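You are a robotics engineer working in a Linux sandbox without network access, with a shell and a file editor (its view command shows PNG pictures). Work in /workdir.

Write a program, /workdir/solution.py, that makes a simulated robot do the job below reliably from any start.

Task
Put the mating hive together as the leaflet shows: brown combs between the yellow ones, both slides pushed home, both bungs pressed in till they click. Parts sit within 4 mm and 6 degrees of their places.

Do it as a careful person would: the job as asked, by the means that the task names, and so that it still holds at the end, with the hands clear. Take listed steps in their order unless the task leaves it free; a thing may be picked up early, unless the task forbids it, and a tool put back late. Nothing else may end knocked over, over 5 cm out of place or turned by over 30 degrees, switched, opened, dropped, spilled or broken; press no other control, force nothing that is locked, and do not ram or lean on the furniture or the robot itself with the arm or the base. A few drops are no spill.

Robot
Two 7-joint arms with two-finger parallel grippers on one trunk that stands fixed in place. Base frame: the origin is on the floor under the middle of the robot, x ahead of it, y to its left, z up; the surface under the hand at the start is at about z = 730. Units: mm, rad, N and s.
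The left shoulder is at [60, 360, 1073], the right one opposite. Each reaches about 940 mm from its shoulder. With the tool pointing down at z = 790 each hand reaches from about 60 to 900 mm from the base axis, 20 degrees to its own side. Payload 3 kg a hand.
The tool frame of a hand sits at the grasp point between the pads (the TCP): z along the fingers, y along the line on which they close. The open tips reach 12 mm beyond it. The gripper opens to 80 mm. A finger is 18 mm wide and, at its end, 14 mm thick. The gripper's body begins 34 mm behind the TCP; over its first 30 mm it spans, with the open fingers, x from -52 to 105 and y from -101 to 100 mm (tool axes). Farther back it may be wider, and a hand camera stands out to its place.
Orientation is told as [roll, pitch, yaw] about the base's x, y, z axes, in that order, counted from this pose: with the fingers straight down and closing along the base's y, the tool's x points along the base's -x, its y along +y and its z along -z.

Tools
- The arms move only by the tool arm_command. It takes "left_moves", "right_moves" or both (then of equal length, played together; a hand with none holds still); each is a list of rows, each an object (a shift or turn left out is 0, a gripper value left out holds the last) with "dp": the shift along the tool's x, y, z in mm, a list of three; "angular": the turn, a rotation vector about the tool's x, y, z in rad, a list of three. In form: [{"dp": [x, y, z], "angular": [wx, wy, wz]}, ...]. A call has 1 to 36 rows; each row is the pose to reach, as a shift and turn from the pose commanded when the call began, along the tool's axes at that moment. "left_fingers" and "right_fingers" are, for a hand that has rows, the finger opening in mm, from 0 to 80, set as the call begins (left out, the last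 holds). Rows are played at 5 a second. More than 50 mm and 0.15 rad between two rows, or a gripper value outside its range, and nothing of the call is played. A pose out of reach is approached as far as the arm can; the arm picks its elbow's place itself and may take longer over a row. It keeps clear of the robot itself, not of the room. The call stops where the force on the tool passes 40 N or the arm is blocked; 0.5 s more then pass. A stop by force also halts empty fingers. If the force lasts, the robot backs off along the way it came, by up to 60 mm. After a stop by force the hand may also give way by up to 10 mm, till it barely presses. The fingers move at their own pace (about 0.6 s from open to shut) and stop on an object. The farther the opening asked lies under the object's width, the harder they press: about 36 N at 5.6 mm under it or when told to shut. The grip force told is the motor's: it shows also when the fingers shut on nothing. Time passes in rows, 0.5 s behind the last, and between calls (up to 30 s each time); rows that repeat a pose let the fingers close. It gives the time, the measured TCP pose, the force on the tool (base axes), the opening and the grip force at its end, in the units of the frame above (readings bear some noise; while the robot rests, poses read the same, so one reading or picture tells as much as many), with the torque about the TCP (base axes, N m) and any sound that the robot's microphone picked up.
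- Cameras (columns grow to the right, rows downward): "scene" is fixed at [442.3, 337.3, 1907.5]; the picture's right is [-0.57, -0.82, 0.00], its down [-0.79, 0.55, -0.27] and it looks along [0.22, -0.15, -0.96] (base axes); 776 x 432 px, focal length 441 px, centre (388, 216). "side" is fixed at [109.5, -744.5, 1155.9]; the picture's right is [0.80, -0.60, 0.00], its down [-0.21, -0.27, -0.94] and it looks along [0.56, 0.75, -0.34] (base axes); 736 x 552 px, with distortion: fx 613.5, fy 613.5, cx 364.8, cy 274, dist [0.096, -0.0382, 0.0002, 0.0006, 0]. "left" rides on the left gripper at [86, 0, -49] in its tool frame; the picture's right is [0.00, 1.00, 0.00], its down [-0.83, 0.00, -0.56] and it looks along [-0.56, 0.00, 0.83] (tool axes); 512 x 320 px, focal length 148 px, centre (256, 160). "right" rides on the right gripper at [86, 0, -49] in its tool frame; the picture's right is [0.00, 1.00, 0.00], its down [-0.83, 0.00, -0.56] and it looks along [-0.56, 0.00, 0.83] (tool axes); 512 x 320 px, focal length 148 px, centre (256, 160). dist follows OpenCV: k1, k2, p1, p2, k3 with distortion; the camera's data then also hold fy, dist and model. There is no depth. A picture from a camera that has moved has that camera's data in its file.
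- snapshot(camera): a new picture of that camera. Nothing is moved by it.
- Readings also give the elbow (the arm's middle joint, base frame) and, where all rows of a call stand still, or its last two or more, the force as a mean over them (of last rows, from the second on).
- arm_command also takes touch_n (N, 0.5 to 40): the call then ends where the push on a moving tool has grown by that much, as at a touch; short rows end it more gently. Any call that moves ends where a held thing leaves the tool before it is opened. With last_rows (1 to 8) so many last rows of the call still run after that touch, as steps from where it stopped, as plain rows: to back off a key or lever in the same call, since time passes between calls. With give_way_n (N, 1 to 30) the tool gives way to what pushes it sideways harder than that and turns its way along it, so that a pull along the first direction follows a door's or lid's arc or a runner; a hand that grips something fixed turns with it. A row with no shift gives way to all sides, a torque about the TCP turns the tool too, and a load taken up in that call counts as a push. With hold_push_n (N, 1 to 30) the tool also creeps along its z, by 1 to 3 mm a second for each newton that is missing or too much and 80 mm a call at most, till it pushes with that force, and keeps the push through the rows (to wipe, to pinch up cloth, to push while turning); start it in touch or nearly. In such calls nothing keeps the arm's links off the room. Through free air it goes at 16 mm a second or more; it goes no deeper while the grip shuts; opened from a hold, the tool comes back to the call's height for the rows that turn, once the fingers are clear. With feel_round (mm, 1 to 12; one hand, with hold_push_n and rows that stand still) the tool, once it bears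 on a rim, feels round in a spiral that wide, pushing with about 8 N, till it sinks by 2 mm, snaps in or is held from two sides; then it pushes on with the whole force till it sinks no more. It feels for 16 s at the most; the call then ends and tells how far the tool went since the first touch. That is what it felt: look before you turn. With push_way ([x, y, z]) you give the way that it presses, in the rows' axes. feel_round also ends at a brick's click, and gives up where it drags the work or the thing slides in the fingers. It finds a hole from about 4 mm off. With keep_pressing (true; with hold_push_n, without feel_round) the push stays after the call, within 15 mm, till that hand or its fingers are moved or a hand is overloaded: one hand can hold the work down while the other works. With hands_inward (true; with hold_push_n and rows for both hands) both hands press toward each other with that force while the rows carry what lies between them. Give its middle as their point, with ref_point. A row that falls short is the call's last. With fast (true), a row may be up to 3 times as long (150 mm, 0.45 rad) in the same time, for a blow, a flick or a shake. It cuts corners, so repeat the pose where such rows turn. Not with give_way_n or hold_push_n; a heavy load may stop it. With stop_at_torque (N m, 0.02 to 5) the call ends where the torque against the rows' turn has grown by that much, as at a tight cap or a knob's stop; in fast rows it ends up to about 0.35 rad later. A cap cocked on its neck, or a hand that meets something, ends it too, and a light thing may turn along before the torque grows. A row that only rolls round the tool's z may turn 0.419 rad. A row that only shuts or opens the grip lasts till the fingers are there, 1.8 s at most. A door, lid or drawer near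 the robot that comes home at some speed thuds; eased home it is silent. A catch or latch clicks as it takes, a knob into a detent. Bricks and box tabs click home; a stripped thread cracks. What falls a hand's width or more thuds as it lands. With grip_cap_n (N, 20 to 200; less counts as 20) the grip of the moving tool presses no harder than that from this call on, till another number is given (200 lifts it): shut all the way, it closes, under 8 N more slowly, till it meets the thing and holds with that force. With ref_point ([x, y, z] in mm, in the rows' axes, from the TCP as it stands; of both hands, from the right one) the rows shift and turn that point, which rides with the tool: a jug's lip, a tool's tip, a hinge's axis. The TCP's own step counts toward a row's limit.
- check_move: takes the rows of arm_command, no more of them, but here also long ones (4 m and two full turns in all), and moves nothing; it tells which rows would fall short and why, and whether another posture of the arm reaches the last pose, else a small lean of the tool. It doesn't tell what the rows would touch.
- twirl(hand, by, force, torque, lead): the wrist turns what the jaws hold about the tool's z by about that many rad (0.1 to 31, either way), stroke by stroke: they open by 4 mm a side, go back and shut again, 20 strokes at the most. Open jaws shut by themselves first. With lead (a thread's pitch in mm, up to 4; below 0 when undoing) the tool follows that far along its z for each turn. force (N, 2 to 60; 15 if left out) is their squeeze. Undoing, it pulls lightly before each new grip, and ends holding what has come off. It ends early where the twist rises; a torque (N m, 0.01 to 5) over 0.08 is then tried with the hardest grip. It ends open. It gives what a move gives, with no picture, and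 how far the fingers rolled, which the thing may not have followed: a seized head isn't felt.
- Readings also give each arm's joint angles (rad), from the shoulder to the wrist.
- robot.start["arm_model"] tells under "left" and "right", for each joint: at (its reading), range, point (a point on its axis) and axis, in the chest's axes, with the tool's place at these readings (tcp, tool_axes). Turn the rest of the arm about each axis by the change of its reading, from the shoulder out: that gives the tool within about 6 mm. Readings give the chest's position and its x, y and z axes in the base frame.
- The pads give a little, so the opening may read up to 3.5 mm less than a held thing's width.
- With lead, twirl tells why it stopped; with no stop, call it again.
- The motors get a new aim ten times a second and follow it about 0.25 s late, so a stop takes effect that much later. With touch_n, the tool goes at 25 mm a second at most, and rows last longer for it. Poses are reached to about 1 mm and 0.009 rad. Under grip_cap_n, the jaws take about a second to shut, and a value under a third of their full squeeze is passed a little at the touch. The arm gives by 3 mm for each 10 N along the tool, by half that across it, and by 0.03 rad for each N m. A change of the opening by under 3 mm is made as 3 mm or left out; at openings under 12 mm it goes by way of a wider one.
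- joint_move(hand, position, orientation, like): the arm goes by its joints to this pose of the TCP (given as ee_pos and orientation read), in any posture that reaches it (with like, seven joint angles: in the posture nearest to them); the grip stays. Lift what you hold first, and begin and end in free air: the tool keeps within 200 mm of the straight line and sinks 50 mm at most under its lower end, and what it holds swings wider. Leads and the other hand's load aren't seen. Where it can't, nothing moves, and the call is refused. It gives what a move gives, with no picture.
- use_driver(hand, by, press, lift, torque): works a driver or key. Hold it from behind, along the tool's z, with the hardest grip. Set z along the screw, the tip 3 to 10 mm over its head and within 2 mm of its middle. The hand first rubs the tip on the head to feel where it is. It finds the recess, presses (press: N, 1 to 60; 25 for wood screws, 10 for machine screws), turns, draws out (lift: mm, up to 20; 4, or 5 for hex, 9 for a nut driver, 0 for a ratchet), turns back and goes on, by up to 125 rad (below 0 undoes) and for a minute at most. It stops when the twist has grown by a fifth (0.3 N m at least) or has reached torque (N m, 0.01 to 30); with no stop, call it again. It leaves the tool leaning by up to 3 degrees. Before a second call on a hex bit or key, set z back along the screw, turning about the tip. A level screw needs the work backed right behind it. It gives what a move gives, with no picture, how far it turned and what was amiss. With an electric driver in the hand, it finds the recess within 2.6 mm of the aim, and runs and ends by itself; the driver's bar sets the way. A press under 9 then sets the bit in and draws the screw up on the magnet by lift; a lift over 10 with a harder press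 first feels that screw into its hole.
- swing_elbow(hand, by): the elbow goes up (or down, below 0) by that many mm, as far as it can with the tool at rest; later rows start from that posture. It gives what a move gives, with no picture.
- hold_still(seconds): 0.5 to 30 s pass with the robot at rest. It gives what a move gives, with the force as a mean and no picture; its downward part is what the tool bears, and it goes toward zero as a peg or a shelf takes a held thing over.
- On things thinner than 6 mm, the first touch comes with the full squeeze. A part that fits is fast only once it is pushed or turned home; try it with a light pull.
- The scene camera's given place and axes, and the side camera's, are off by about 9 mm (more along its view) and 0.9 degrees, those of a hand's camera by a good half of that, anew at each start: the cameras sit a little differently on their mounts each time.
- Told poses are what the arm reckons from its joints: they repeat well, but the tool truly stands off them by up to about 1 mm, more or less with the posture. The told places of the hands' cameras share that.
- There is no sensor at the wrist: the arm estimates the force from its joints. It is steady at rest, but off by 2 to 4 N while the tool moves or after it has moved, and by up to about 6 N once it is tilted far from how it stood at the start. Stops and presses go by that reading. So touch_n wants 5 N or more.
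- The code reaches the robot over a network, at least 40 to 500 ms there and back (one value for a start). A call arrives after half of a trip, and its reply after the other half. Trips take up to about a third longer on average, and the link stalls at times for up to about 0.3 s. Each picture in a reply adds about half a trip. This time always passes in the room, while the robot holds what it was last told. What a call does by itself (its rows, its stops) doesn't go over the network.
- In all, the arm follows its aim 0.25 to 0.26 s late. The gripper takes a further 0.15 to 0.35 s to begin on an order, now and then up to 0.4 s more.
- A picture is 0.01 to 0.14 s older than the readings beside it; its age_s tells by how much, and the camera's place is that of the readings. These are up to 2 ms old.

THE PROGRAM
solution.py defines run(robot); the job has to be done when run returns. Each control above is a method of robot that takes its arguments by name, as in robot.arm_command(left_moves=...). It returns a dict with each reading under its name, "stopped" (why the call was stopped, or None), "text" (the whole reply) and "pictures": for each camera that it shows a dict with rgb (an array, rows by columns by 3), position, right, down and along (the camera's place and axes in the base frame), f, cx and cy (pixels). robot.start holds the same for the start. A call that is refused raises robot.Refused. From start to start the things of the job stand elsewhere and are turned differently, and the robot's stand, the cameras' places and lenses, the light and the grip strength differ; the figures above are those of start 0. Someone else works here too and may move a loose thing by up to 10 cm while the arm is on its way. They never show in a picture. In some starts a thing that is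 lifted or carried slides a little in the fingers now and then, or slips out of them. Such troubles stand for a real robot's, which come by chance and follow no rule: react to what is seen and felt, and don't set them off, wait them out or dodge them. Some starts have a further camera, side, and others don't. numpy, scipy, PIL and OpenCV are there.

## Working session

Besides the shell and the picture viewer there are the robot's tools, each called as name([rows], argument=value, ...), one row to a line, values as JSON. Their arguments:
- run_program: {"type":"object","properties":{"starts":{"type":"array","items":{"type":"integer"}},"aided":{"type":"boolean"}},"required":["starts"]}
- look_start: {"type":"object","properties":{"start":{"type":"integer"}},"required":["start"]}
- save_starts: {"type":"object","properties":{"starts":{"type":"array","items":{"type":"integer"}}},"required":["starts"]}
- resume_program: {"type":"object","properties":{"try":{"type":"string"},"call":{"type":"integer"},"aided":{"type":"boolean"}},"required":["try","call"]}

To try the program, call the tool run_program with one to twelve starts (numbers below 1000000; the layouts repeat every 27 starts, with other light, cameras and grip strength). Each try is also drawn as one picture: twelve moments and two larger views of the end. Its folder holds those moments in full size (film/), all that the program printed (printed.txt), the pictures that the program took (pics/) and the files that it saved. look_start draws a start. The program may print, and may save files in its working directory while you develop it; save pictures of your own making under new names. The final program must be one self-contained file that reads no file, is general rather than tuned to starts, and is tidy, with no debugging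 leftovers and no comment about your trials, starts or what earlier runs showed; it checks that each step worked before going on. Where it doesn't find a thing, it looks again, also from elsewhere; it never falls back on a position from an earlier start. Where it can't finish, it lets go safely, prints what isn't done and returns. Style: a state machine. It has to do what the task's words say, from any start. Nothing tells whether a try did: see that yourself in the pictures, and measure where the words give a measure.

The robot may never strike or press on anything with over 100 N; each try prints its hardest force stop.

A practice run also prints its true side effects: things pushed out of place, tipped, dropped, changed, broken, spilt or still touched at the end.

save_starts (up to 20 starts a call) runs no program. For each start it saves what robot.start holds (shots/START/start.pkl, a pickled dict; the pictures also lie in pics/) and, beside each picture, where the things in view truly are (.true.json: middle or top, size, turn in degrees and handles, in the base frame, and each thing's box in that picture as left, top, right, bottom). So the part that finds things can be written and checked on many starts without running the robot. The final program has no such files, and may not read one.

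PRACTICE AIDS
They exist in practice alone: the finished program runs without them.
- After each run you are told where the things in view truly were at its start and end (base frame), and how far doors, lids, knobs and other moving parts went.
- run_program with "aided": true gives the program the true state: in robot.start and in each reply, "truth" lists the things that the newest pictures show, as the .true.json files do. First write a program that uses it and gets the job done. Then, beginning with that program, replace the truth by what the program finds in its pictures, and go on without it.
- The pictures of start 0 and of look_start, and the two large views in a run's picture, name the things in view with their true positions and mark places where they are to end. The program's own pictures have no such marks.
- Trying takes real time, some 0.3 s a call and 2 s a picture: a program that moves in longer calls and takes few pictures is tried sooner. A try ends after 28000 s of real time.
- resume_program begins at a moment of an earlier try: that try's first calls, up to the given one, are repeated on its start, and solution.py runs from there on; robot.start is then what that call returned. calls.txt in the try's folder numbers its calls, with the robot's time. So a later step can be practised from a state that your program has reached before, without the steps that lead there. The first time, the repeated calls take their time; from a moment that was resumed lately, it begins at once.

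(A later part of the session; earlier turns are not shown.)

```bash
cd /workdir && ls && wc -l src/* && ls dev runs | head -120 && cat mk2
```

```text
__pycache__
dev
mk
mk2
pics
runs
shots
solution.py
src
src_bak_0
src_bak_1
start0
tools
v
   203 src/a_geom.py
    93 src/b_model.py
   203 src/c_fit.py
   233 src/d_find.py
   137 src/d_hunt.py
   174 src/e_arm.py
   557 src/f_plan.py
   155 src/g_bench.py
   439 src/h_job.py
     4 src/z_run.py
  2198 total
dev:
base0.py
cases.py
cases2.py
col.py
col2.py
dbg.py
dbg2.py
dims.py
drops.py
e1.py
e2.py
e3.py
e4.py
ed.py
env.py
episodes.pkl
episodes.py
fitdims.py
good.pkl
hist.py
leaf.pkl
leaf.py
lg
lib.py
m1.py
p1.py
p2.py
p3.py
p4.py
p5.py
par
refine.py
rel.py
sd
show.py
sm
sv.py
t_all.py
t_bung.py
t_find.py
t_fr.py
t_held.py
t_held2.py
t_hunt.py
t_none.py
t_plan.py
t_pres.py
t_resc.py
t_watch.py
t_watch2.py
t_why.py
th
tp
tr
x1.py
x2.py
x3.py
x4.py
x5.py
x6.py
x7.py
xb.py

runs:
003_start0
004_start0
005_start0
006_start17
006_start3
006_start5
007_start0
008_start0
009_start0
010_start0
011_start0
012_start9
013_start18
014_start28
014_start29
014_start34
014_start36
014_start37
014_start38
014_start41
014_start47
014_start50
014_start53
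015_start10
016_start0
017_start0
018_start0
019_start0
019_start13
019_start16
019_start25
019_start4
019_start6
019_start8
019_start9
020_start16
021_start0
022_start0
023_start0
024_start0
024_start13
024_start6
024_start9
025_start0
026_start1
026_start11
026_start12
026_start17
026_start2
026_start3
027_start12
027_start14
027_start21
027_start5
028_start55
#!/bin/bash
# ./mk2 "dict(resume=('runs/016_start0',80),stop='feeder')"
cd /workdir; (cat src/[a-y]*.py; echo; echo "CFG=${1:-dict()}"; cat dev/dbg2.py) > solution.py; python -m py_compile solution.py
```

```bash
cd /workdir && cat src/a_geom.py src/b_model.py
```

```text
"""Assembles the mating hive in the order of its leaflet.

Every part has a small polyhedral model.  The parts are found by colour in the
cameras' pictures, measured by fitting the models' edges, gripped in a way that
is both within reach and clear of the neighbours, guided in under the eyes of
both hand cameras, and measured again where they sit.  Units: mm, N, degrees.
"""
import itertools
from collections import Counter, namedtuple
from dataclasses import dataclass, replace
from enum import Enum, auto
from functools import cached_property, lru_cache, partial

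import cv2
import numpy as np
from scipy.ndimage import gaussian_filter
from scipy.sparse import csr_matrix
from scipy.sparse.csgraph import dijkstra
from scipy.spatial import ConvexHull
from scipy.spatial.transform import Rotation

HANDS = ("left", "right")
TABLE = 730.0
UP = np.array([0.0, 0.0, 1.0])


# ------------------------------------------------------------------ geometry

def shift(x=0.0, y=0.0, z=0.0):
    T = np.eye(4)
    T[:3, 3] = x, y, z
    return T


def turn(axis, degrees):
    T = np.eye(4)
    i, j = {"x": (1, 2), "y": (2, 0), "z": (0, 1)}[axis]
    T[i, i] = T[j, j] = np.cos(np.radians(degrees))
    T[j, i] = np.sin(np.radians(degrees))
    T[i, j] = -T[j, i]
    return T


def frame(position, axes):
    T = shift(*position)
    T[:3, :3] = Rotation.from_matrix(axes).as_matrix()
    return T


def twist(step):
    """The pose for a shift step[:3] and a rotation vector step[3:] (rad)."""
    T = shift(*step[:3])
    T[:3, :3] = Rotation.from_rotvec(step[3:]).as_matrix()
    return T


def untwist(T):
    return np.r_[T[:3, 3], Rotation.from_matrix(T[:3, :3]).as_rotvec()]


def inverse(T):
    return np.linalg.inv(T)


def apply(T, points):
    return np.asarray(points, float) @ T[:3, :3].T + T[:3, 3]


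def unit(v):
    v = np.asarray(v, float)
    return v / np.maximum(np.linalg.norm(v, axis=-1, keepdims=True), 1e-9)


def on_table(x, y, yaw):
    return shift(x, y, TABLE) @ turn("z", yaw)


def yaw_of(T):
    return np.degrees(np.arctan2(T[1, 0], T[0, 0]))


def lean_of(T):
    return np.degrees(np.arccos(np.clip(T[2, 2], -1, 1)))


def wrap(degrees):
    return (degrees + 180) % 360 - 180


def apart(A, B):
    """Distance and angle between two poses."""
    cosine = (np.trace(A[:3, :3].T @ B[:3, :3]) - 1) / 2
    return np.linalg.norm(A[:3, 3] - B[:3, 3]), np.degrees(np.arccos(np.clip(cosine, -1, 1)))


def between(A, B, share):
    """The pose that share of the way from A to B."""
    turned = A @ twist(np.r_[0, 0, 0, untwist(inverse(A) @ B)[3:] * share])
    return frame(A[:3, 3] + (B[:3, 3] - A[:3, 3]) * share, turned[:3, :3])


def box(colour, x, y, z):
    return colour, np.array(list(itertools.product(x, y, z)), float)


def prism(colour, axis, span, outline):
    """A convex outline drawn out along one axis."""
    return colour, np.array([np.insert(np.array(p, float), axis, s) for s in span for p in outline])


def disc(colour, x, y, radius, z, sides=20):
    a = np.arange(sides) * 2 * np.pi / sides
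    return prism(colour, 2, z, np.c_[x + radius * np.cos(a), y + radius * np.sin(a)])


def mirrored(axis, *solids):
    flip = np.where(np.arange(3) == axis, -1, 1)
    return list(solids) + [(colour, corners * flip) for colour, corners in solids]


class Shape:
    """A union of convex solids, each of one colour, with points along its edges and on its faces."""

    def __init__(self, solids, spacing=3.0):
        self.solids = [corners for _, corners in solids]
        self.corners = np.vstack(self.solids)
        self.low, self.high = self.corners.min(0), self.corners.max(0)
        self.middle, self.radius = (self.low + self.high) / 2, np.linalg.norm(self.high - self.low) / 2
        self.colours = np.array([COLOURS.index(colour) for colour, _ in solids])
        faces, edges, skin, first = [], [], [], 0
        for _, corners in solids:
            planes = []
            for plane in ConvexHull(corners).equations:
                if all(plane[:3] @ known[:3] < 0.99999 for known in planes):
                    planes.append(plane)
            planes = np.array(planes)
            touch = abs(corners @ planes[:, :3].T + planes[:, 3]) < 0.02
            for i, j in itertools.combinations(range(len(corners)), 2):
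                shared = np.flatnonzero(touch[i] & touch[j])
                if len(shared) >= 2:
                    count = max(1, int(np.linalg.norm(corners[i] - corners[j]) / spacing))
                    edges += [(first + i, first + j, (k + 0.5) / count, *planes[shared[:2], :3].ravel())
                              for k in range(count)]
            skin += [self._face_points(corners[touch[:, k]], planes, k, len(faces)) for k in range(len(planes))]
            faces.append(planes)
            first += len(corners)
        self.planes = np.vstack(faces)
        self.starts = np.cumsum([0] + [len(planes) for planes in faces[:-1]])
        self.owner = np.repeat(np.arange(len(faces)), [len(planes) for planes in faces])
        edges = np.array(edges)
        a, b = self.corners[edges[:, 0].astype(int)], self.corners[edges[:, 1].astype(int)]
        points = a + (b - a) * edges[:, 2:3]
        sides = edges[:, 3:].reshape(-1, 2, 3)
        bare = (self.distance(points + 0.3 * unit(sides.sum(1))) > 0.02)
        self.edge_source = edges[bare, :3]
        self.edge_points, self.edge_ways, self.edge_sides = points[bare], unit(b - a)[bare], sides[bare]
        self.edge_lots = (np.arange(bare.sum()) * 0.618034) % 1
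        self.spacing = spacing
        skin = np.vstack(skin)
        skin = skin[self.distance(skin[:, :3] + 0.5 * skin[:, 3:6]) > 0.1]
        self.skin, self.skin_normals = skin[:, :3], skin[:, 3:6]
        self.skin_colours = self.colours[skin[:, 6].astype(int)]
        self.shell = np.vstack([self.corners, self.edge_points[self.edge_lots < 0.4], self.skin[::3]])

    @staticmethod
    def _face_points(corners, planes, k, solid, pitch=7.0):
        normal, middle = planes[k, :3], corners.mean(0)
        u = unit(np.cross(normal, np.eye(3)[np.argmin(abs(normal))]))
        v = np.cross(normal, u)
        grid = []
        for way in (u, v):
            reach = (corners - middle) @ way
            count = max(1, round(np.ptp(reach) / pitch))
            grid.append(reach.min() + (np.arange(count) + 0.5) / count * np.ptp(reach))
        points = np.array([middle + a * u + b * v for a in grid[0] for b in grid[1]])
        points = points[(points @ planes[:, :3].T + planes[:, 3]).max(1) < 0.05]
        return np.c_[points, np.tile(np.r_[normal, solid], (len(points), 1))]

    def distance(self, points):
        """Signed distance of points from the shape; never more than the true one."""
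        heights = points @ self.planes[:, :3].T + self.planes[:, 3]
        return np.maximum.reduceat(heights, self.starts, axis=1).min(1)

    def cast(self, origin, ways):
        """For rays from one origin: the range to the first hit (inf for none) and the face hit."""
        ways = np.where(abs(ways) < 1e-9, 1e-9, ways)
        near, far = (self.low - origin) / ways, (self.high - origin) / ways
        leave = np.maximum(near, far).min(1)
        rays = np.flatnonzero((np.minimum(near, far).max(1) <= leave) & (leave > 0))
        reach, face = np.full(len(ways), np.inf), np.zeros(len(ways), int)
        if len(rays):
            slope = (ways[rays] @ self.planes[:, :3].T).astype(np.float32)
            slope[slope == 0] = 1e-9
            t = -(self.planes[:, :3] @ origin + self.planes[:, 3]).astype(np.float32) / slope
            entries = np.where(slope < 0, t, -np.inf)
            enter = np.maximum.reduceat(entries, self.starts, axis=1)
            leave = np.minimum.reduceat(np.where(slope > 0, t, np.inf), self.starts, axis=1)
            enter[(enter > leave) | (enter <= 0)] = np.inf
            solid = enter.argmin(1)
            reach[rays] = enter[np.arange(len(rays)), solid]
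            face[rays] = np.where(self.owner == solid[:, None], entries, -np.inf).argmax(1)
        return reach, face


# -------------------------------------------------------------------- models

# Each paint against the bench, in logarithms: brightness, red less green, blue less green; then their spreads.
PAINTS = {"table": ((-0.03, -0.02, -0.03), (0.32, 0.07, 0.10)), "blue": ((0.30, -0.59, 0.50), (0.50, 0.10, 0.10)),
          "red": ((-0.05, 0.42, 0.14), (0.40, 0.16, 0.12)), "green": ((-0.15, -0.62, 0.00), (0.40, 0.20, 0.13)),
          "white": ((0.70, -0.34, 0.31), (0.35, 0.07, 0.08)), "wood": ((0.60, -0.16, -0.02), (0.22, 0.07, 0.09)),
          "brown": ((-0.20, 0.02, 0.03), (0.50, 0.08, 0.14)), "cork": ((0.15, -0.04, -0.03), (0.20, 0.06, 0.08)),
          "pine": ((0.40, -0.07, 0.00), (0.25, 0.04, 0.07)), "dark": ((-1.00, 0.00, -0.15), (0.50, 0.20, 0.25)),
          "wax": ((-0.45, 0.11, -0.08), (0.45, 0.055, 0.22)), "yellow": ((0.00, -0.14, -0.62), (0.60, 0.08, 0.25))}
COLOURS = list(PAINTS) + ["metal", "any", "robot"]
ROBOT = COLOURS.index("robot")
TO_PAINT = np.array([[1 / 3, 1, 0], [1 / 3, -1, -1], [1 / 3, 0, 1]])
TINTS = np.array([mean for mean, _ in PAINTS.values()] + [[np.nan] * 3] * 3) @ np.linalg.inv(TO_PAINT)
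TINTS[[COLOURS.index("brown"), COLOURS.index("cork")]] = np.nan  # Brighter or darker than what is round them, by the light.

# The body's x runs from the entrance to the feeder; the floor slide goes in from its -y side.
NOTCHES = [-103.5 + 35 * k for k in range(5)]
FRAMES = ("comb", "foundation")
PARTS = ("floor", "gate", "grid", "feeder", *FRAMES, "crown", "bung", "roof")
GROOVE = 61.5
HOLES = (-80.0, 80.0)
RACK_SLOTS = [shift(x, 0, 18) for x in (-80, -40, 0, 40, 80)]
BLOCK_SLOTS = [shift(x, 0, 6) for x in (-25, 25)]


def make_shapes():
    teeth = [(-122, NOTCHES[0] - 9.2)] + [(x + 9.2, x + 25.8) for x in NOTCHES[:-1]] + [(NOTCHES[-1] + 9.2, 54)]
    pegs = [(-97.5, -89.3), (89.3, 97.5)] + [(x + 9.3, x + 30.7) for x in (-80, -40, 0, 40)]
    solids = {
        "body": [box("wood", (-136, 136), (-69, 69), (0, 8)), box("wood", (-171.5, -136), (-49.7, 49.7), (0, 16.5)),
                 box("any", (-122, 122), (-55, 55), (13, 17)), box("dark", (-100, 100), (-69.03, -68), (8, 12.8)),
                 box("dark", (-136.03, -135), (-23, 23), (16.5, 30))]
        + mirrored(0, box("blue", (122, 136), (-69, 69), (8, 125)))
        + mirrored(1, box("blue", (-122, 122), (55, 69), (8, 111)), box("blue", (-122, 122), (62, 69), (111, 125)),
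                   box("metal", (-145, -142), (25, 36), (16.5, 69.5)), box("metal", (-142, -136), (31, 36), (16.5, 69.5)),
                   box("wood", (GROOVE - 6, GROOVE - 3), (49, 55), (17, 110)),
                   box("wood", (GROOVE + 3, GROOVE + 6), (49, 55), (17, 110)),
                   *[box("metal", x, (55.6, 62), (111, 117)) for x in teeth]),
        "floor": [prism("white", 2, (0, 3.5), [(-98.4, 0), (98.4, 0), (98.4, 121.5), (92, 127.5), (-92, 127.5), (-98.4, 121.5)]),
                  box("wood", (-105.5, 105.5), (-7.3, 0), (0.6, 15)), box("wood", (-11.3, 11.3), (-30.7, -7.3), (0.6, 19.3))],
        "gate": [box("red", (-2, 2), (-29.8, 29.8), (0, 74)), box("red", (-23.6, -2), (-7.6, 7.6), (57, 74))],
        "grid": [box("green", (-1.9, 1.9), (-54, 54), (0, 104))],
        "feeder": [box("white", (-21.1, 21.1), (-4, 4), (80, 98.4)), box("any", (-20, 20), (-48, 48), (0, 3))]
        + mirrored(0, box("white", (21.1, 23.1), (-49.1, 49.1), (1.5, 98.4)))
        + mirrored(1, prism("white", 2, (1.5, 98.4), [(-23.1, 49.1), (23.1, 49.1), (21.1, 51.1), (-21.1, 51.1)])),
        "comb": [box("brown", (-8, 8), (-61, 61), (82, 92)), box("brown", (-7.4, 7.4), (-50, 50), (0, 82))],
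        "foundation": [box("wood", (-8, 8), (-61, 61), (82, 92)), box("wood", (-7.4, 7.4), (-50, 50), (0, 82))],
        "crown": [box("wood", (-136.3, 136.3), (-69, 69), (1, 7)), box("wood", (-27, 27), (-7.3, 7.3), (7, 26)),
                  box("any", (-110, 110), (-45, 45), (0, 1))] + [disc("dark", x, 0, 13, (2, 7.03)) for x in HOLES],
        "bung": [disc("cork", 0, 0, 16.8, (7.7, 22.4)), disc("cork", 0, 0, 11.5, (0, 7.7))],
        "roof": [box("wood", (-152, 152), (-8.8, 8.8), (66, 89.3)),
                 prism("blue", 0, (-146, 146), [(-78, 0), (78, 0), (78, 34), (0, 66.5), (-78, 34)])]
        + mirrored(1, prism("red", 0, (-153, 153), [(0, 72), (88.7, 34), (88.7, 30.4), (0, 68.4)])),
        "block": [box("pine", (-44.8, 44.8), (-64.4, 64.4), (1.2, 6)), box("pine", (-22.2, 22.2), (-64.4, 64.4), (6, 25.7)),
                  box("any", (-35, 35), (-55, 55), (0, 1.2))] + mirrored(0, box("pine", (27.8, 44.8), (-64.4, 64.4), (6, 25.7))),
        "rack": [box("pine", (-99.6, 99.6), (-69, 69), (1.8, 6)), box("any", (-90, 90), (-60, 60), (0, 1.8))]
        + mirrored(1, box("pine", (-99.6, 99.6), (55.3, 69), (6, 100)), box("pine", (-99.6, 99.6), (63, 69), (100, 106.5)),
                   *[box("pine", x, (55.6, 62), (100, 106)) for x in pegs]),
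        "leaflet": [prism("white", 0, (-210, 210), [(0, 2), (125.5, 271), (128, 270), (2.5, 1)])],
    }
    return {kind: Shape(parts) for kind, parts in solids.items()}


SHAPES = make_shapes()
FINGER = Shape([prism("robot", 0, (-9.5, 9.5), [(0, 12), (13, 12), (0, -9), (15, -9)]),
                prism("robot", 0, (-11, 11), [(3, -9), (15, -9), (12, -34), (28, -34)])], 4)
PALM = Shape([prism("robot", 1, (-102, 102), [(-20, -34), (20, -34), (31, -75), (-31, -75), (31, -100), (-31, -100)])], 6)
WRIST = Shape([disc("robot", 0, 0, 50, (-290, -95), 10), box("robot", (-52, -20), (-20, 20), (-95, -45)),
               prism("robot", 1, (-16, 16), [(97, -41), (75, -55), (108, -63), (90, -79)]),
               prism("robot", 1, (-7, 7), [(78, -60), (88, -77), (25, -92), (25, -106)])], 8)
TOOL_DOWN = turn("y", 180)
CAMERA = frame([86, 0, -49], np.array([[0, 1, 0], [-0.828, 0, -0.561], [-0.561, 0, 0.828]]).T)


def hand_bodies(tool, opening, whole=True):
    """The shapes of a hand with their poses; its own camera has no view of the wrist."""
    fingers = [(FINGER, tool @ turn("z", side) @ shift(0, opening / 2, 0)) for side in (0, 180)]
    return fingers + [(PALM, tool)] + [(WRIST, tool)] * whole


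class Thing:
    """A part or a fixture.  Its pose is in the base frame, or in the tool frame of the hand that holds it."""

    def __init__(self, kind, pose, rests=False, host=None):
        self.kind, self.shape, self.pose = kind, SHAPES[kind], pose
        self.rests, self.host, self.hand = rests, host, None
        self.match = self.weakest = self.seen = self.grain = self.paint = 0.0
        self.false_alarms, self.failed_grips = 0, []

    @property
    def middle(self):
        return apply(self.pose, self.shape.middle)
```

```bash
cd /workdir && cat src/c_fit.py src/d_find.py
```

```text
# -------------------------------------------------------------------- seeing

class View:
    """One picture, its camera, and where the hands were when it was taken."""

    def __init__(self, camera, picture, mounts, tools, openings):
        self.camera, self.mounts, self.tools, self.openings = camera, mounts, tools, openings
        self.rgb = cv2.GaussianBlur(np.asarray(picture["rgb"], np.float32), (0, 0), 0.5)
        self.told = frame(picture["position"], np.array([picture[k] for k in ("right", "down", "along")]).T)
        self.f, self.centre = picture["f"], np.array([picture["cx"], picture["cy"]]) - 0.5
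        self.size = np.array(self.rgb.shape[1::-1])

    @property
    def pose(self):
        return self.told @ self.mounts[self.camera]

    def project(self, points):
        """Pixels of base-frame points, and which of them lie in the picture."""
        local = apply(inverse(self.pose), points)
        pixels = local[..., :2] / np.maximum(local[..., 2:], 1) * self.f + self.centre
        return pixels, (local[..., 2] > 15) & ((pixels > 3) & (pixels < self.size - 4)).all(-1)

    def rays(self, pixels):
        return unit(np.c_[(pixels - self.centre) / self.f, np.ones(len(pixels))] @ self.pose[:3, :3].T)

    def place(self, thing):
        return self.tools[thing.hand] @ thing.pose if thing.hand else thing.pose

    def cast(self, things, pixels):
        """Range, colour and surface normal that the models predict at these pixels."""
        origin, ways = self.pose[:3, 3], self.rays(pixels)
        reach = (TABLE - origin[2]) / np.minimum(ways[:, 2], -1e-6)
        ground = origin + ways * reach[:, None]
        bench = (abs(ground[:, 0] - 900) < 360) & (abs(ground[:, 1]) < 560)
        colour, normal = np.where(bench, COLOURS.index("table"), COLOURS.index("any")), np.tile(UP, (len(ways), 1))
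        reach += 10
        bodies = [(thing.shape, self.place(thing)) for thing in things]
        for hand in HANDS:
            bodies += hand_bodies(self.tools[hand], self.openings[hand], hand != self.camera)
        for shape, pose in bodies:
            t, face = shape.cast(apply(inverse(pose), origin), ways @ pose[:3, :3])
            hit = t < reach
            reach[hit], colour[hit] = t[hit], shape.colours[shape.owner[face[hit]]]
            normal[hit] = shape.planes[face[hit], :3] @ pose[:3, :3].T
        return reach, colour, normal

    @cached_property
    def masks(self):
        """For each pixel: whether no hand hides it, and whether the bench lies behind it."""
        coarse = np.stack(np.meshgrid(*(np.arange(1.5, n, 4) for n in self.size)), -1)
        colour = self.cast([], coarse.reshape(-1, 2))[1].reshape(coarse.shape[:2])
        free = cv2.erode((colour != ROBOT).astype(np.float32), np.ones((3, 3)))
        return [cv2.resize(mask, tuple(self.size), interpolation=cv2.INTER_NEAREST) for mask in (free, free * (colour == 0))]

    @cached_property
    def logs(self):
        """Each pixel's colour against the bench's, in the terms of the paints."""
        logs = np.log(self.rgb + 6) @ TO_PAINT.astype(np.float32)
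        bench = cv2.blur(logs, (2, 2))[2::4, 2::4][self.masks[1][2::4, 2::4] > 0]
        typical = np.array([4.2, 0.46, -0.47])
        for width in (0.15, 0.08, 0.05, 0.05):
            weight = np.exp(-0.5 * (((bench - typical) / [6 * width, width, 1.5 * width]) ** 2).sum(1))
            typical = (weight @ bench + typical) / (weight.sum() + 1)
        return logs - typical.astype(np.float32)

    @cached_property
    def paints(self):
        """For each pixel: how likely each paint is, and last its brightness."""
        odds = [np.exp(-0.5 * (((self.logs - np.float32(mean)) / np.float32(spread)) ** 2).sum(2))
                for mean, spread in PAINTS.values()]
        rivals = sum(odds[:COLOURS.index("brown")]) + 0.01
        return [np.minimum(layer / rivals, 1) for layer in odds] + [self.logs[..., 0].copy()]


def read(image, pixels):
    """Interpolated values of an image at pixels (an array of rows by columns by 2)."""
    return cv2.remap(image, pixels.astype(np.float32), None, cv2.INTER_LINEAR, borderMode=cv2.BORDER_REPLICATE)


def hue_weighted(contrast):
    """Shade changes brightness but hardly the hue, so the hue counts for more."""
    grey = contrast.mean(-1, keepdims=True)
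    return grey + 2.5 * (contrast - grey)


class Edges:
    """The model edges of one thing that a view should show, and the picture's edges next to each."""

    def __init__(self, view, thing, things, span):
        self.view, self.thing = view, thing
        shape, pose, eye = thing.shape, view.place(thing), view.pose[:3, 3]
        points = apply(pose, shape.edge_points)
        pixels, inside = view.project(points)
        along = view.project(apply(pose, shape.edge_points + 0.1 * shape.edge_ways))[0] - pixels
        facing = np.einsum("nkj,nj->nk", shape.edge_sides, apply(inverse(pose), eye) - shape.edge_points) > 0
        sharp = (shape.edge_sides[:, 0] * shape.edge_sides[:, 1]).sum(1) < 0.85
        pitch = np.linalg.norm(along, axis=1) * 10 * shape.spacing
        index = np.flatnonzero(inside & facing.any(1) & (sharp | ~facing.all(1)) & (shape.edge_lots * 3 < pitch))
        across = unit(along[index]) @ np.array([[0, 1], [-1, 0]])
        pixels = pixels[index]
        reach, colour, normal = view.cast(things, np.vstack([pixels - 0.8 * across, pixels + 0.8 * across, pixels]))
        reach, colour, normal = reach.reshape(3, -1), colour.reshape(3, -1), normal.reshape(3, -1, 3)
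        depth = np.linalg.norm(points[index] - eye, axis=1)
        differ = (colour[0] != colour[1]) | ((normal[0] * normal[1]).sum(1) < 0.85)
        keep = (reach[2] > depth - 1.0) & (reach[:2].max(0) > depth - 8) & differ & (colour != ROBOT).all(0)
        self.index, self.across, self.pixels = index[keep], across[keep], pixels[keep]
        self.points, self.colours = shape.edge_points[self.index], colour[:2, keep]
        self.trust = np.where(self.colours[0] != self.colours[1], 1.0, 0.5)
        if len(self.index):
            self._search(span)

    def _search(self, span):
        steps = np.arange(-span - 1.5, span + 1.6, 0.5)
        line = self.pixels[:, None] + steps[:, None] * self.across[:, None]
        along = (self.across @ np.array([[0, -1], [1, 0]]))[:, None]
        profile = sum(read(self.view.rgb, line + k * along) for k in (-1, 0, 1)) / 3
        rise = profile[:, 4:] + profile[:, 3:-1] - profile[:, 1:-3] - profile[:, :-4]
        contrast = hue_weighted(rise / (2 * profile.mean(1, keepdims=True) + 30))
        strength = np.linalg.norm(contrast, axis=2)
        expected = hue_weighted(TINTS[self.colours[1]] - TINTS[self.colours[0]])
        known = np.nan_to_num(np.linalg.norm(expected, axis=1)) > 0.2
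        agree = np.einsum("nsc,nc->ns", unit(contrast), unit(np.nan_to_num(expected)))
        merit = strength / (strength + 0.15) * np.where(known[:, None], np.clip(0.55 + agree, 0.08, 1), 0.8)
        before, here, after = strength[:, :-2], strength[:, 1:-1], strength[:, 2:]
        merit = np.where((here > before) & (here >= after) & (here > 0.04), merit[:, 1:-1], 0)
        place = steps[3:-3] + 0.25 * np.clip((before - after) / np.minimum(before - 2 * here + after, -1e-9), -1, 1)
        best = np.argsort(-merit, axis=1)[:, :5]
        self.merits, self.offsets = np.take_along_axis(merit, best, 1), np.take_along_axis(place, best, 1)

    def pull(self, blur):
        """How far each model edge should move across itself (px), how sure that is, and its slopes."""
        view, thing = self.view, self.thing
        to_camera = inverse(view.pose) @ view.place(thing)
        local = apply(to_camera, self.points)
        pixels = local[:, :2] / local[:, 2:] * view.f + view.centre
        misses = self.offsets - ((pixels - self.pixels) * self.across).sum(1, keepdims=True)
        odds = self.merits ** 2 * np.exp(-0.5 * (misses / blur) ** 2)
        total = odds.sum(1)
        miss = (odds * misses).sum(1) / (total + 1e-12)
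        slope = np.c_[self.across, -(self.across * local[:, :2]).sum(1) / local[:, 2]] * view.f / local[:, 2:]
        own = slope @ to_camera[:3, :3]
        by_pose = np.c_[own, np.cross(self.points - thing.shape.middle, own)]
        return miss, self.trust * total / (total + 0.12), by_pose, -np.c_[slope, np.cross(local, slope)]


def stiffness(pose, shift_spread, turn_spread):
    """A prior on a pose, in its own axes, from spreads (mm, degrees) along and about the outer axes."""
    axes = np.kron(np.eye(2), pose[:3, :3])
    spread = np.r_[np.broadcast_to(shift_spread, 3), np.radians(np.broadcast_to(turn_spread, 3))]
    return axes.T @ np.diag(spread ** -2.0) @ axes


def fit(priors, views, things, spans=(6, 3, 2), cameras=()):
    """Moves the things in priors (thing: stiffness), and the named cameras' mounts, onto the pictures' edges."""
    loose = list(priors)
    centres = [shift(*thing.shape.middle) for thing in loose]
    anchors = [inverse(thing.pose @ centre) for thing, centre in zip(loose, centres)]
    slot = {key: slice(6 * k, 6 * k + 6) for k, key in enumerate(loose + list(cameras))}
    mounts = views[0].mounts
    for span in spans:
        groups = [Edges(view, thing, things, span) for view in views for thing in loose]
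        groups = [group for group in groups if len(group.index)]
        for blur in np.geomspace(span / 2, max(span / 5, 0.6), 6):
            A, b = np.zeros((6 * len(slot), 6 * len(slot))), np.zeros(6 * len(slot))
            for thing, anchor, centre in zip(loose, anchors, centres):
                A[slot[thing], slot[thing]] = priors[thing]
                b[slot[thing]] = -priors[thing] @ untwist(anchor @ thing.pose @ centre)
            for camera in cameras:
                A[slot[camera], slot[camera]] = stiffness(np.eye(4), 5, 0.6)
                b[slot[camera]] = -A[slot[camera], slot[camera]] @ untwist(mounts[camera])
            for group in groups:
                miss, weight, slopes, by_camera = group.pull(blur)
                where = np.r_[slot[group.thing]]
                if group.view.camera in cameras:
                    slopes, where = np.c_[slopes, by_camera], np.r_[where, slot[group.view.camera]]
                weighted = slopes.T * weight / (2 * blur) ** 2
                A[np.ix_(where, where)] += weighted @ slopes
                b[where] += weighted @ miss
            step = np.linalg.solve(A, b)
            for thing, centre in zip(loose, centres):
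                thing.pose = thing.pose @ centre @ twist(step[slot[thing]]) @ inverse(centre)
            for camera in cameras:
                mounts[camera] = mounts[camera] @ twist(step[slot[camera]])
    for thing in loose:
        grade(thing, [group for group in groups if group.thing is thing])


def grade(thing, groups):
    """Notes how many of a thing's edges should show, what share of them does, that share for the worst direction,
    and how many millimetres a pixel covers there."""
    expected, met = np.zeros((2, 3, 3))
    sharpness = 1e-6
    for group in groups:
        _, weight, slopes, _ = group.pull(0.8)
        ways = unit(slopes[:, :3])
        expected += ways.T * group.trust @ ways
        met += ways.T * weight @ ways
        sharpness += weight @ (slopes[:, :3] ** 2).sum(1)
    thing.seen = np.trace(expected)
    thing.match = np.trace(met) / max(thing.seen, 8)
    thing.grain = np.sqrt(np.trace(met) / sharpness)
    thing.weakest = np.linalg.eigvals(np.linalg.solve(expected + 6 * np.eye(3), met + 3 * np.eye(3))).real.min()


# ------------------------------------------------------------------- finding

CELL = 4.0
MAP_X, MAP_Y = np.arange(440, 1240, CELL), np.arange(-800, 800, CELL)
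TELLING = [COLOURS.index(name) for name in ("blue", "red", "green", "white", "wood", "brown")]
# The paints by which each kind is found, the main one first.
LOOKS = {"body": ("blue",), "roof": ("red", "blue", "wood"), "gate": ("red",), "grid": ("green",), "floor": ("white", "wood"),
         "feeder": ("white",), "leaflet": ("white",), "crown": ("wood",), "foundation": ("wood", "yellow"),
         "comb": ("brown", "wax"), "bung": ("cork",)}
HALF_TURN = turn("z", 180)
GATE_RESTS = (90.0, -69.0)


def resting(kind, attitude, height=0.0):
    """The pose of a part in that attitude, its middle over the origin and its lowest corner at that height."""
    shape = SHAPES[kind]
    pose = attitude @ shift(*-shape.middle)
    return shift(z=height - apply(pose, shape.corners)[:, 2].min()) @ pose


def about(point, rotation):
    return shift(*point) @ rotation @ shift(*-np.asarray(point, float))


def loose(thing):
    """The prior for a thing that may have shifted on what it stands on."""
    if thing.rests:
        return stiffness(thing.pose, (10, 10, 0.05), (0.03, 0.03, 5))
    if thing.host:
        return stiffness(thing.pose, (2, 2, 1), 1.5)
    return stiffness(thing.pose, (8, 8, 4), 8)


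def paint_match(thing, views, things):
    """The share of a thing's visible faces that show their paint, each paint counting alike."""
    shape, tally = thing.shape, np.zeros((len(COLOURS), 2))
    for view in views:
        pose, eye = view.place(thing), view.pose[:3, 3]
        points, normals = apply(pose, shape.skin), shape.skin_normals @ pose[:3, :3].T
        pixels, inside = view.project(points)
        inside &= (normals * unit(eye - points)).sum(1) > 0.25
        inside &= np.isin(shape.skin_colours, TELLING) & (
            (shape.skin_colours != COLOURS.index("wood")) | (normals[:, 2] > 0.5))
        index = np.flatnonzero(inside)
        index = index[view.cast(things, pixels[index])[0] > np.linalg.norm(points[index] - eye, axis=1) - 1]
        for colour in np.unique(shape.skin_colours[index]):
            mine = pixels[index[shape.skin_colours[index] == colour]]
            tally[colour] += read(view.paints[colour], mine[None]).sum(), len(mine)
    weight = np.minimum(tally[:, 1], 10)
    return float((weight @ (tally[:, 0] / np.maximum(tally[:, 1], 1)) + 0.5) / (weight.sum() + 1))


def credit(thing):
    """How well the pictures bear a fitted thing out."""
    return (thing.match + thing.weakest) * thing.paint ** 0.5 * thing.seen ** 0.15 * (1 + 0.1 * thing.rests) if thing else 0


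def nearest_views(views, thing, count):
    """The views that show the thing from nearest."""
    def remoteness(view):
        middle = apply(view.place(thing), thing.shape.middle)
        return np.linalg.norm(view.pose[:3, 3] - middle) / view.f + 10 * (not view.project(middle)[1])

    return sorted(views, key=remoteness)[:count]


class Finder:
    """Searches the bench for things, leaving out what the things already known account for."""

    def __init__(self, views, known=()):
        self.views, self.known, self.layers = views, [], {}
        self.open = [view.masks[0].copy() for view in views]
        for thing in known:
            self.account_for(thing)

    def account_for(self, thing):
        self.known.append(thing)
        self.layers = {}
        for view, mask in zip(self.views, self.open):
            for corners in thing.shape.solids:
                points = apply(view.place(thing), corners)
                if apply(inverse(view.pose), points)[:, 2].min() > 5:
                    outline = cv2.convexHull(np.clip(view.project(points)[0], -9999, 9999).round().astype(np.int32))
                    cv2.fillConvexPoly(mask, outline, 0)
                    cv2.polylines(mask, [outline], True, 0, 3)

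    def _sample(self, channel, height, cell=CELL, fill=1):
        """One channel of every view on a level plane, with gaps up to fill px closed, and how much each view counts."""
        axes = [np.arange(axis[0], axis[-1] + CELL, cell) for axis in (MAP_X, MAP_Y)]
        grid = np.stack(np.meshgrid(*axes, [TABLE + height], indexing="ij"), -1)[:, :, 0]
        for view, mask in zip(self.views, self.open):
            pixels, inside = view.project(grid)
            way = view.pose[:3, 3] - grid
            steepness = way[..., 2] ** 2 / np.einsum("ijk,ijk->ij", way, way)
            image = cv2.morphologyEx(view.paints[channel], cv2.MORPH_CLOSE, np.ones((fill, fill)))
            yield read(image, pixels), read(mask, pixels) * inside * steepness ** 2

    def _layer(self, colour, height, fill):
        step = 8 if fill == 1 else 16
        key = colour, step * round(height / step), CELL, fill
        if key not in self.layers:
            samples = list(self._sample(*key))
            layer = sum(value * weight for value, weight in samples) / (sum(weight for _, weight in samples) + 0.02)
            self.layers[key] = np.pad(layer.astype(np.float32), 70)
        return self.layers[key]

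    @staticmethod
    def _template(shape, rest, colour):
        """Points that should show the paint (weight over zero), and points round them that shouldn't."""
        def topmost(points):
            ways = unit(points - [0, 0, 1e4])
            reach, face = shape.cast(apply(inverse(rest), [0, 0, 1e4]), ways @ rest[:3, :3])
            return 1e4 + reach * ways[:, 2], np.where(np.isfinite(reach), shape.colours[shape.owner[face]], -1)

        points = apply(rest, shape.skin)
        on_top = (shape.skin_normals @ rest[2, :3] > 0.3) & (topmost(points)[0] < points[:, 2] + 1)
        groups = [(points[on_top & (shape.skin_colours == colour)], 1.0)]
        if COLOURS[colour] != "wood":
            groups.append((points[shape.skin_colours == colour], 1.0))
        template = []
        for inner, weight in groups:
            outer = np.vstack([inner + step for step in ((11, 0, 0), (-11, 0, 0), (0, 11, 0), (0, -11, 0))])
            outer = outer[(topmost(outer)[1] != colour) | (topmost(outer)[0] < outer[:, 2] - 50)]
            for group, sign in ((inner, 1), (outer, -0.8)):
                group = group[np.random.default_rng(0).permutation(len(group))[:60]]
                template += [(*point, sign / len(group) / len(groups)) for point in group]
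        return np.array(template)

    def guesses(self, kind, rest, near=None, count=2):
        """The poses, with their scores, at which the thing's main paint shows best."""
        colour = COLOURS.index(LOOKS[kind][0])
        template = self._template(SHAPES[kind], rest, colour)
        layers = [self._layer(colour, z, 21 if kind == "leaflet" else 1) for z in template[:, 2]]
        radius = np.hypot(template[:, 0], template[:, 1]).max()
        yaws = np.linspace(-180, 180, 4 * int(np.clip(radius / 6, 6, 24)), endpoint=False)
        scores = np.zeros((len(yaws), len(MAP_X), len(MAP_Y)), np.float32)
        for score, yaw in zip(scores, yaws):
            cells = np.round(apply(turn("z", yaw), template[:, :3])[:, :2] / CELL).astype(int) + 70
            for (i, j), layer, weight in zip(cells, layers, template[:, 3].astype(np.float32)):
                score += weight * layer[i:i + len(MAP_X), j:j + len(MAP_Y)]
        if near is not None:
            scores[:, np.hypot(MAP_X[:, None] - near[0], MAP_Y - near[1]) > near[2]] = -1
        found = []
        for _ in range(count):
            k, i, j = np.unravel_index(scores.argmax(), scores.shape)
            found.append((float(scores[k, i, j]), on_table(MAP_X[i], MAP_Y[j], yaws[k]) @ rest))
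            scores[abs(wrap(yaws - yaws[k])) < 40, max(i - 6, 0):i + 7, max(j - 6, 0):j + 7] = -1
        return found

    def discs(self, height, count=6):
        """Where a bung's head at that height shows best: a disc that is brighter than its rim all round."""
        total, weights = 0, 0
        ways = [(np.cos(a), np.sin(a)) for a in np.arange(12) * np.pi / 6]
        corks = self._sample(COLOURS.index("cork"), height, 2.0)
        for (bright, weight), (cork, _) in zip(self._sample(len(PAINTS), height, 2.0), corks):
            bright = cv2.GaussianBlur(bright, (0, 0), 0.8)
            rim = sum(np.tanh((np.roll(bright, (round(6.5 * c), round(6.5 * s)), (0, 1))
                               - np.roll(bright, (round(10.5 * c), round(10.5 * s)), (0, 1))) / 0.08) for c, s in ways)
            weight = cv2.erode(weight, np.ones((17, 17)))
            total, weights = total + weight * rim / 12 * np.minimum(3 * cv2.blur(cork, (9, 9)), 1), weights + weight
        score = total / (weights + 0.3)
        found = []
        for _ in range(count):
            i, j = np.unravel_index(score.argmax(), score.shape)
            found.append((float(score[i, j]), on_table(MAP_X[0] + 2 * i, MAP_Y[0] + 2 * j, 0)))
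            score[max(i - 12, 0):i + 13, max(j - 12, 0):j + 13] = -1
        return found

    def best(self, candidates, spans=(6, 3)):
        """The candidate that holds best once it is fitted, or None if none holds."""
        for thing in candidates:
            views = nearest_views(self.views, thing, 5)
            fit({thing: loose(thing)}, views, self.known + [thing], spans)
            thing.paint = paint_match(thing, views, self.known + [thing])
        return max((thing for thing in candidates if thing.match > 0.3 and thing.paint + thing.weakest > 0.65),
                   default=None, key=credit)

    def candidates(self, kind, attitude=np.eye(4), height=0.0, near=None, count=2):
        """Things of that kind and attitude, at the places where their paint shows best."""
        guesses = self.guesses(kind, resting(kind, attitude, height), near, count)
        return [Thing(kind, pose, rests=height == 0) for score, pose in guesses if score > max(0.6 * guesses[0][0], 0.08)]

    def find(self, kind, near=None):
        """One thing of that kind that isn't known yet, or None."""
        if kind == "bung":
            spots = [pose for score, pose in self.discs(22.7) if score > 0.5]
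            return self.best([Thing(kind, pose, rests=True) for pose in spots
                              if near is None or np.hypot(*(pose[:2, 3] - near[:2])) < near[2]][:3], spans=(3, 2))
        if kind in ("rack", "block"):
            guest, slots = ("foundation", RACK_SLOTS) if kind == "rack" else ("grid", BLOCK_SLOTS)
            guests = self.candidates(guest, height=slots[0][2, 3], near=near, count=2)
            return self.best([Thing(kind, guest.pose @ inverse(slot), rests=True) for guest in guests for slot in slots],
                             spans=(8, 5, 3))
        if kind == "gate":
            found = [thing for angle in GATE_RESTS for thing in self.candidates(kind, turn("y", angle), near=near)]
            found += [thing for angle in (-45, 45) for thing in self.candidates(kind, turn("y", angle), 0.5, near, 1)]
            found = [Thing(kind, about(thing.middle, turn("z", angle)) @ thing.pose, thing.rests)
                     for thing in found for angle in (0, 90, 180, 270)]
            return self.best(found + self.slotted(kind), spans=(5, 3, 2))
        if kind == "grid":
            return self.best(self.slotted(kind))
        found = self.candidates(kind, near=near, count=3 if kind in ("leaflet", "feeder") else 2)
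        if kind == "body":
            found += [Thing(kind, thing.pose @ HALF_TURN, rests=True) for thing in found]
        return self.best(found, spans=(12, 6, 3) if kind == "leaflet" else (6, 4, 2))

    def slotted(self, kind):
        """Candidates for a thin part that stands in the slotted block."""
        return [Thing(kind, block.pose @ slot @ flip, host=block) for block in self.known if block.kind == "block"
                for slot in BLOCK_SLOTS for flip in (np.eye(4), HALF_TURN)[:1 + (kind == "gate")]]

    def frames(self, rack):
        """The five frames in the rack: the two palest are the yellow ones."""
        frames = [Thing("foundation", rack.pose @ slot, host=rack) for slot in RACK_SLOTS]
        frames.sort(key=lambda one: paint_match(one, nearest_views(self.views, one, 4), self.known + [one]))
        return [Thing("comb", one.pose, host=rack) for one in frames[:3]] + frames[3:]


def identify(views):
    """All the things that these views of the whole bench show; they also calibrate the hand cameras."""
    large = ("roof", "body", "floor", "crown")
    for kinds in (large, large + ("rack", "block", "grid", "gate", "leaflet", "feeder", "bung", "bung")):
        finder = Finder(views)
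        for kind in kinds:
            thing = finder.find(kind)
            if thing:
                for found in (finder.frames(thing) if kind == "rack" else []) + [thing]:
                    finder.account_for(found)
        standing = [thing for thing in finder.known if thing.kind in large + ("feeder", "rack", "block")]
        fit({thing: loose(thing) for thing in standing}, views, finder.known, (6, 4, 2) if kinds is large else (3, 2), HANDS)
    return finder.known
```

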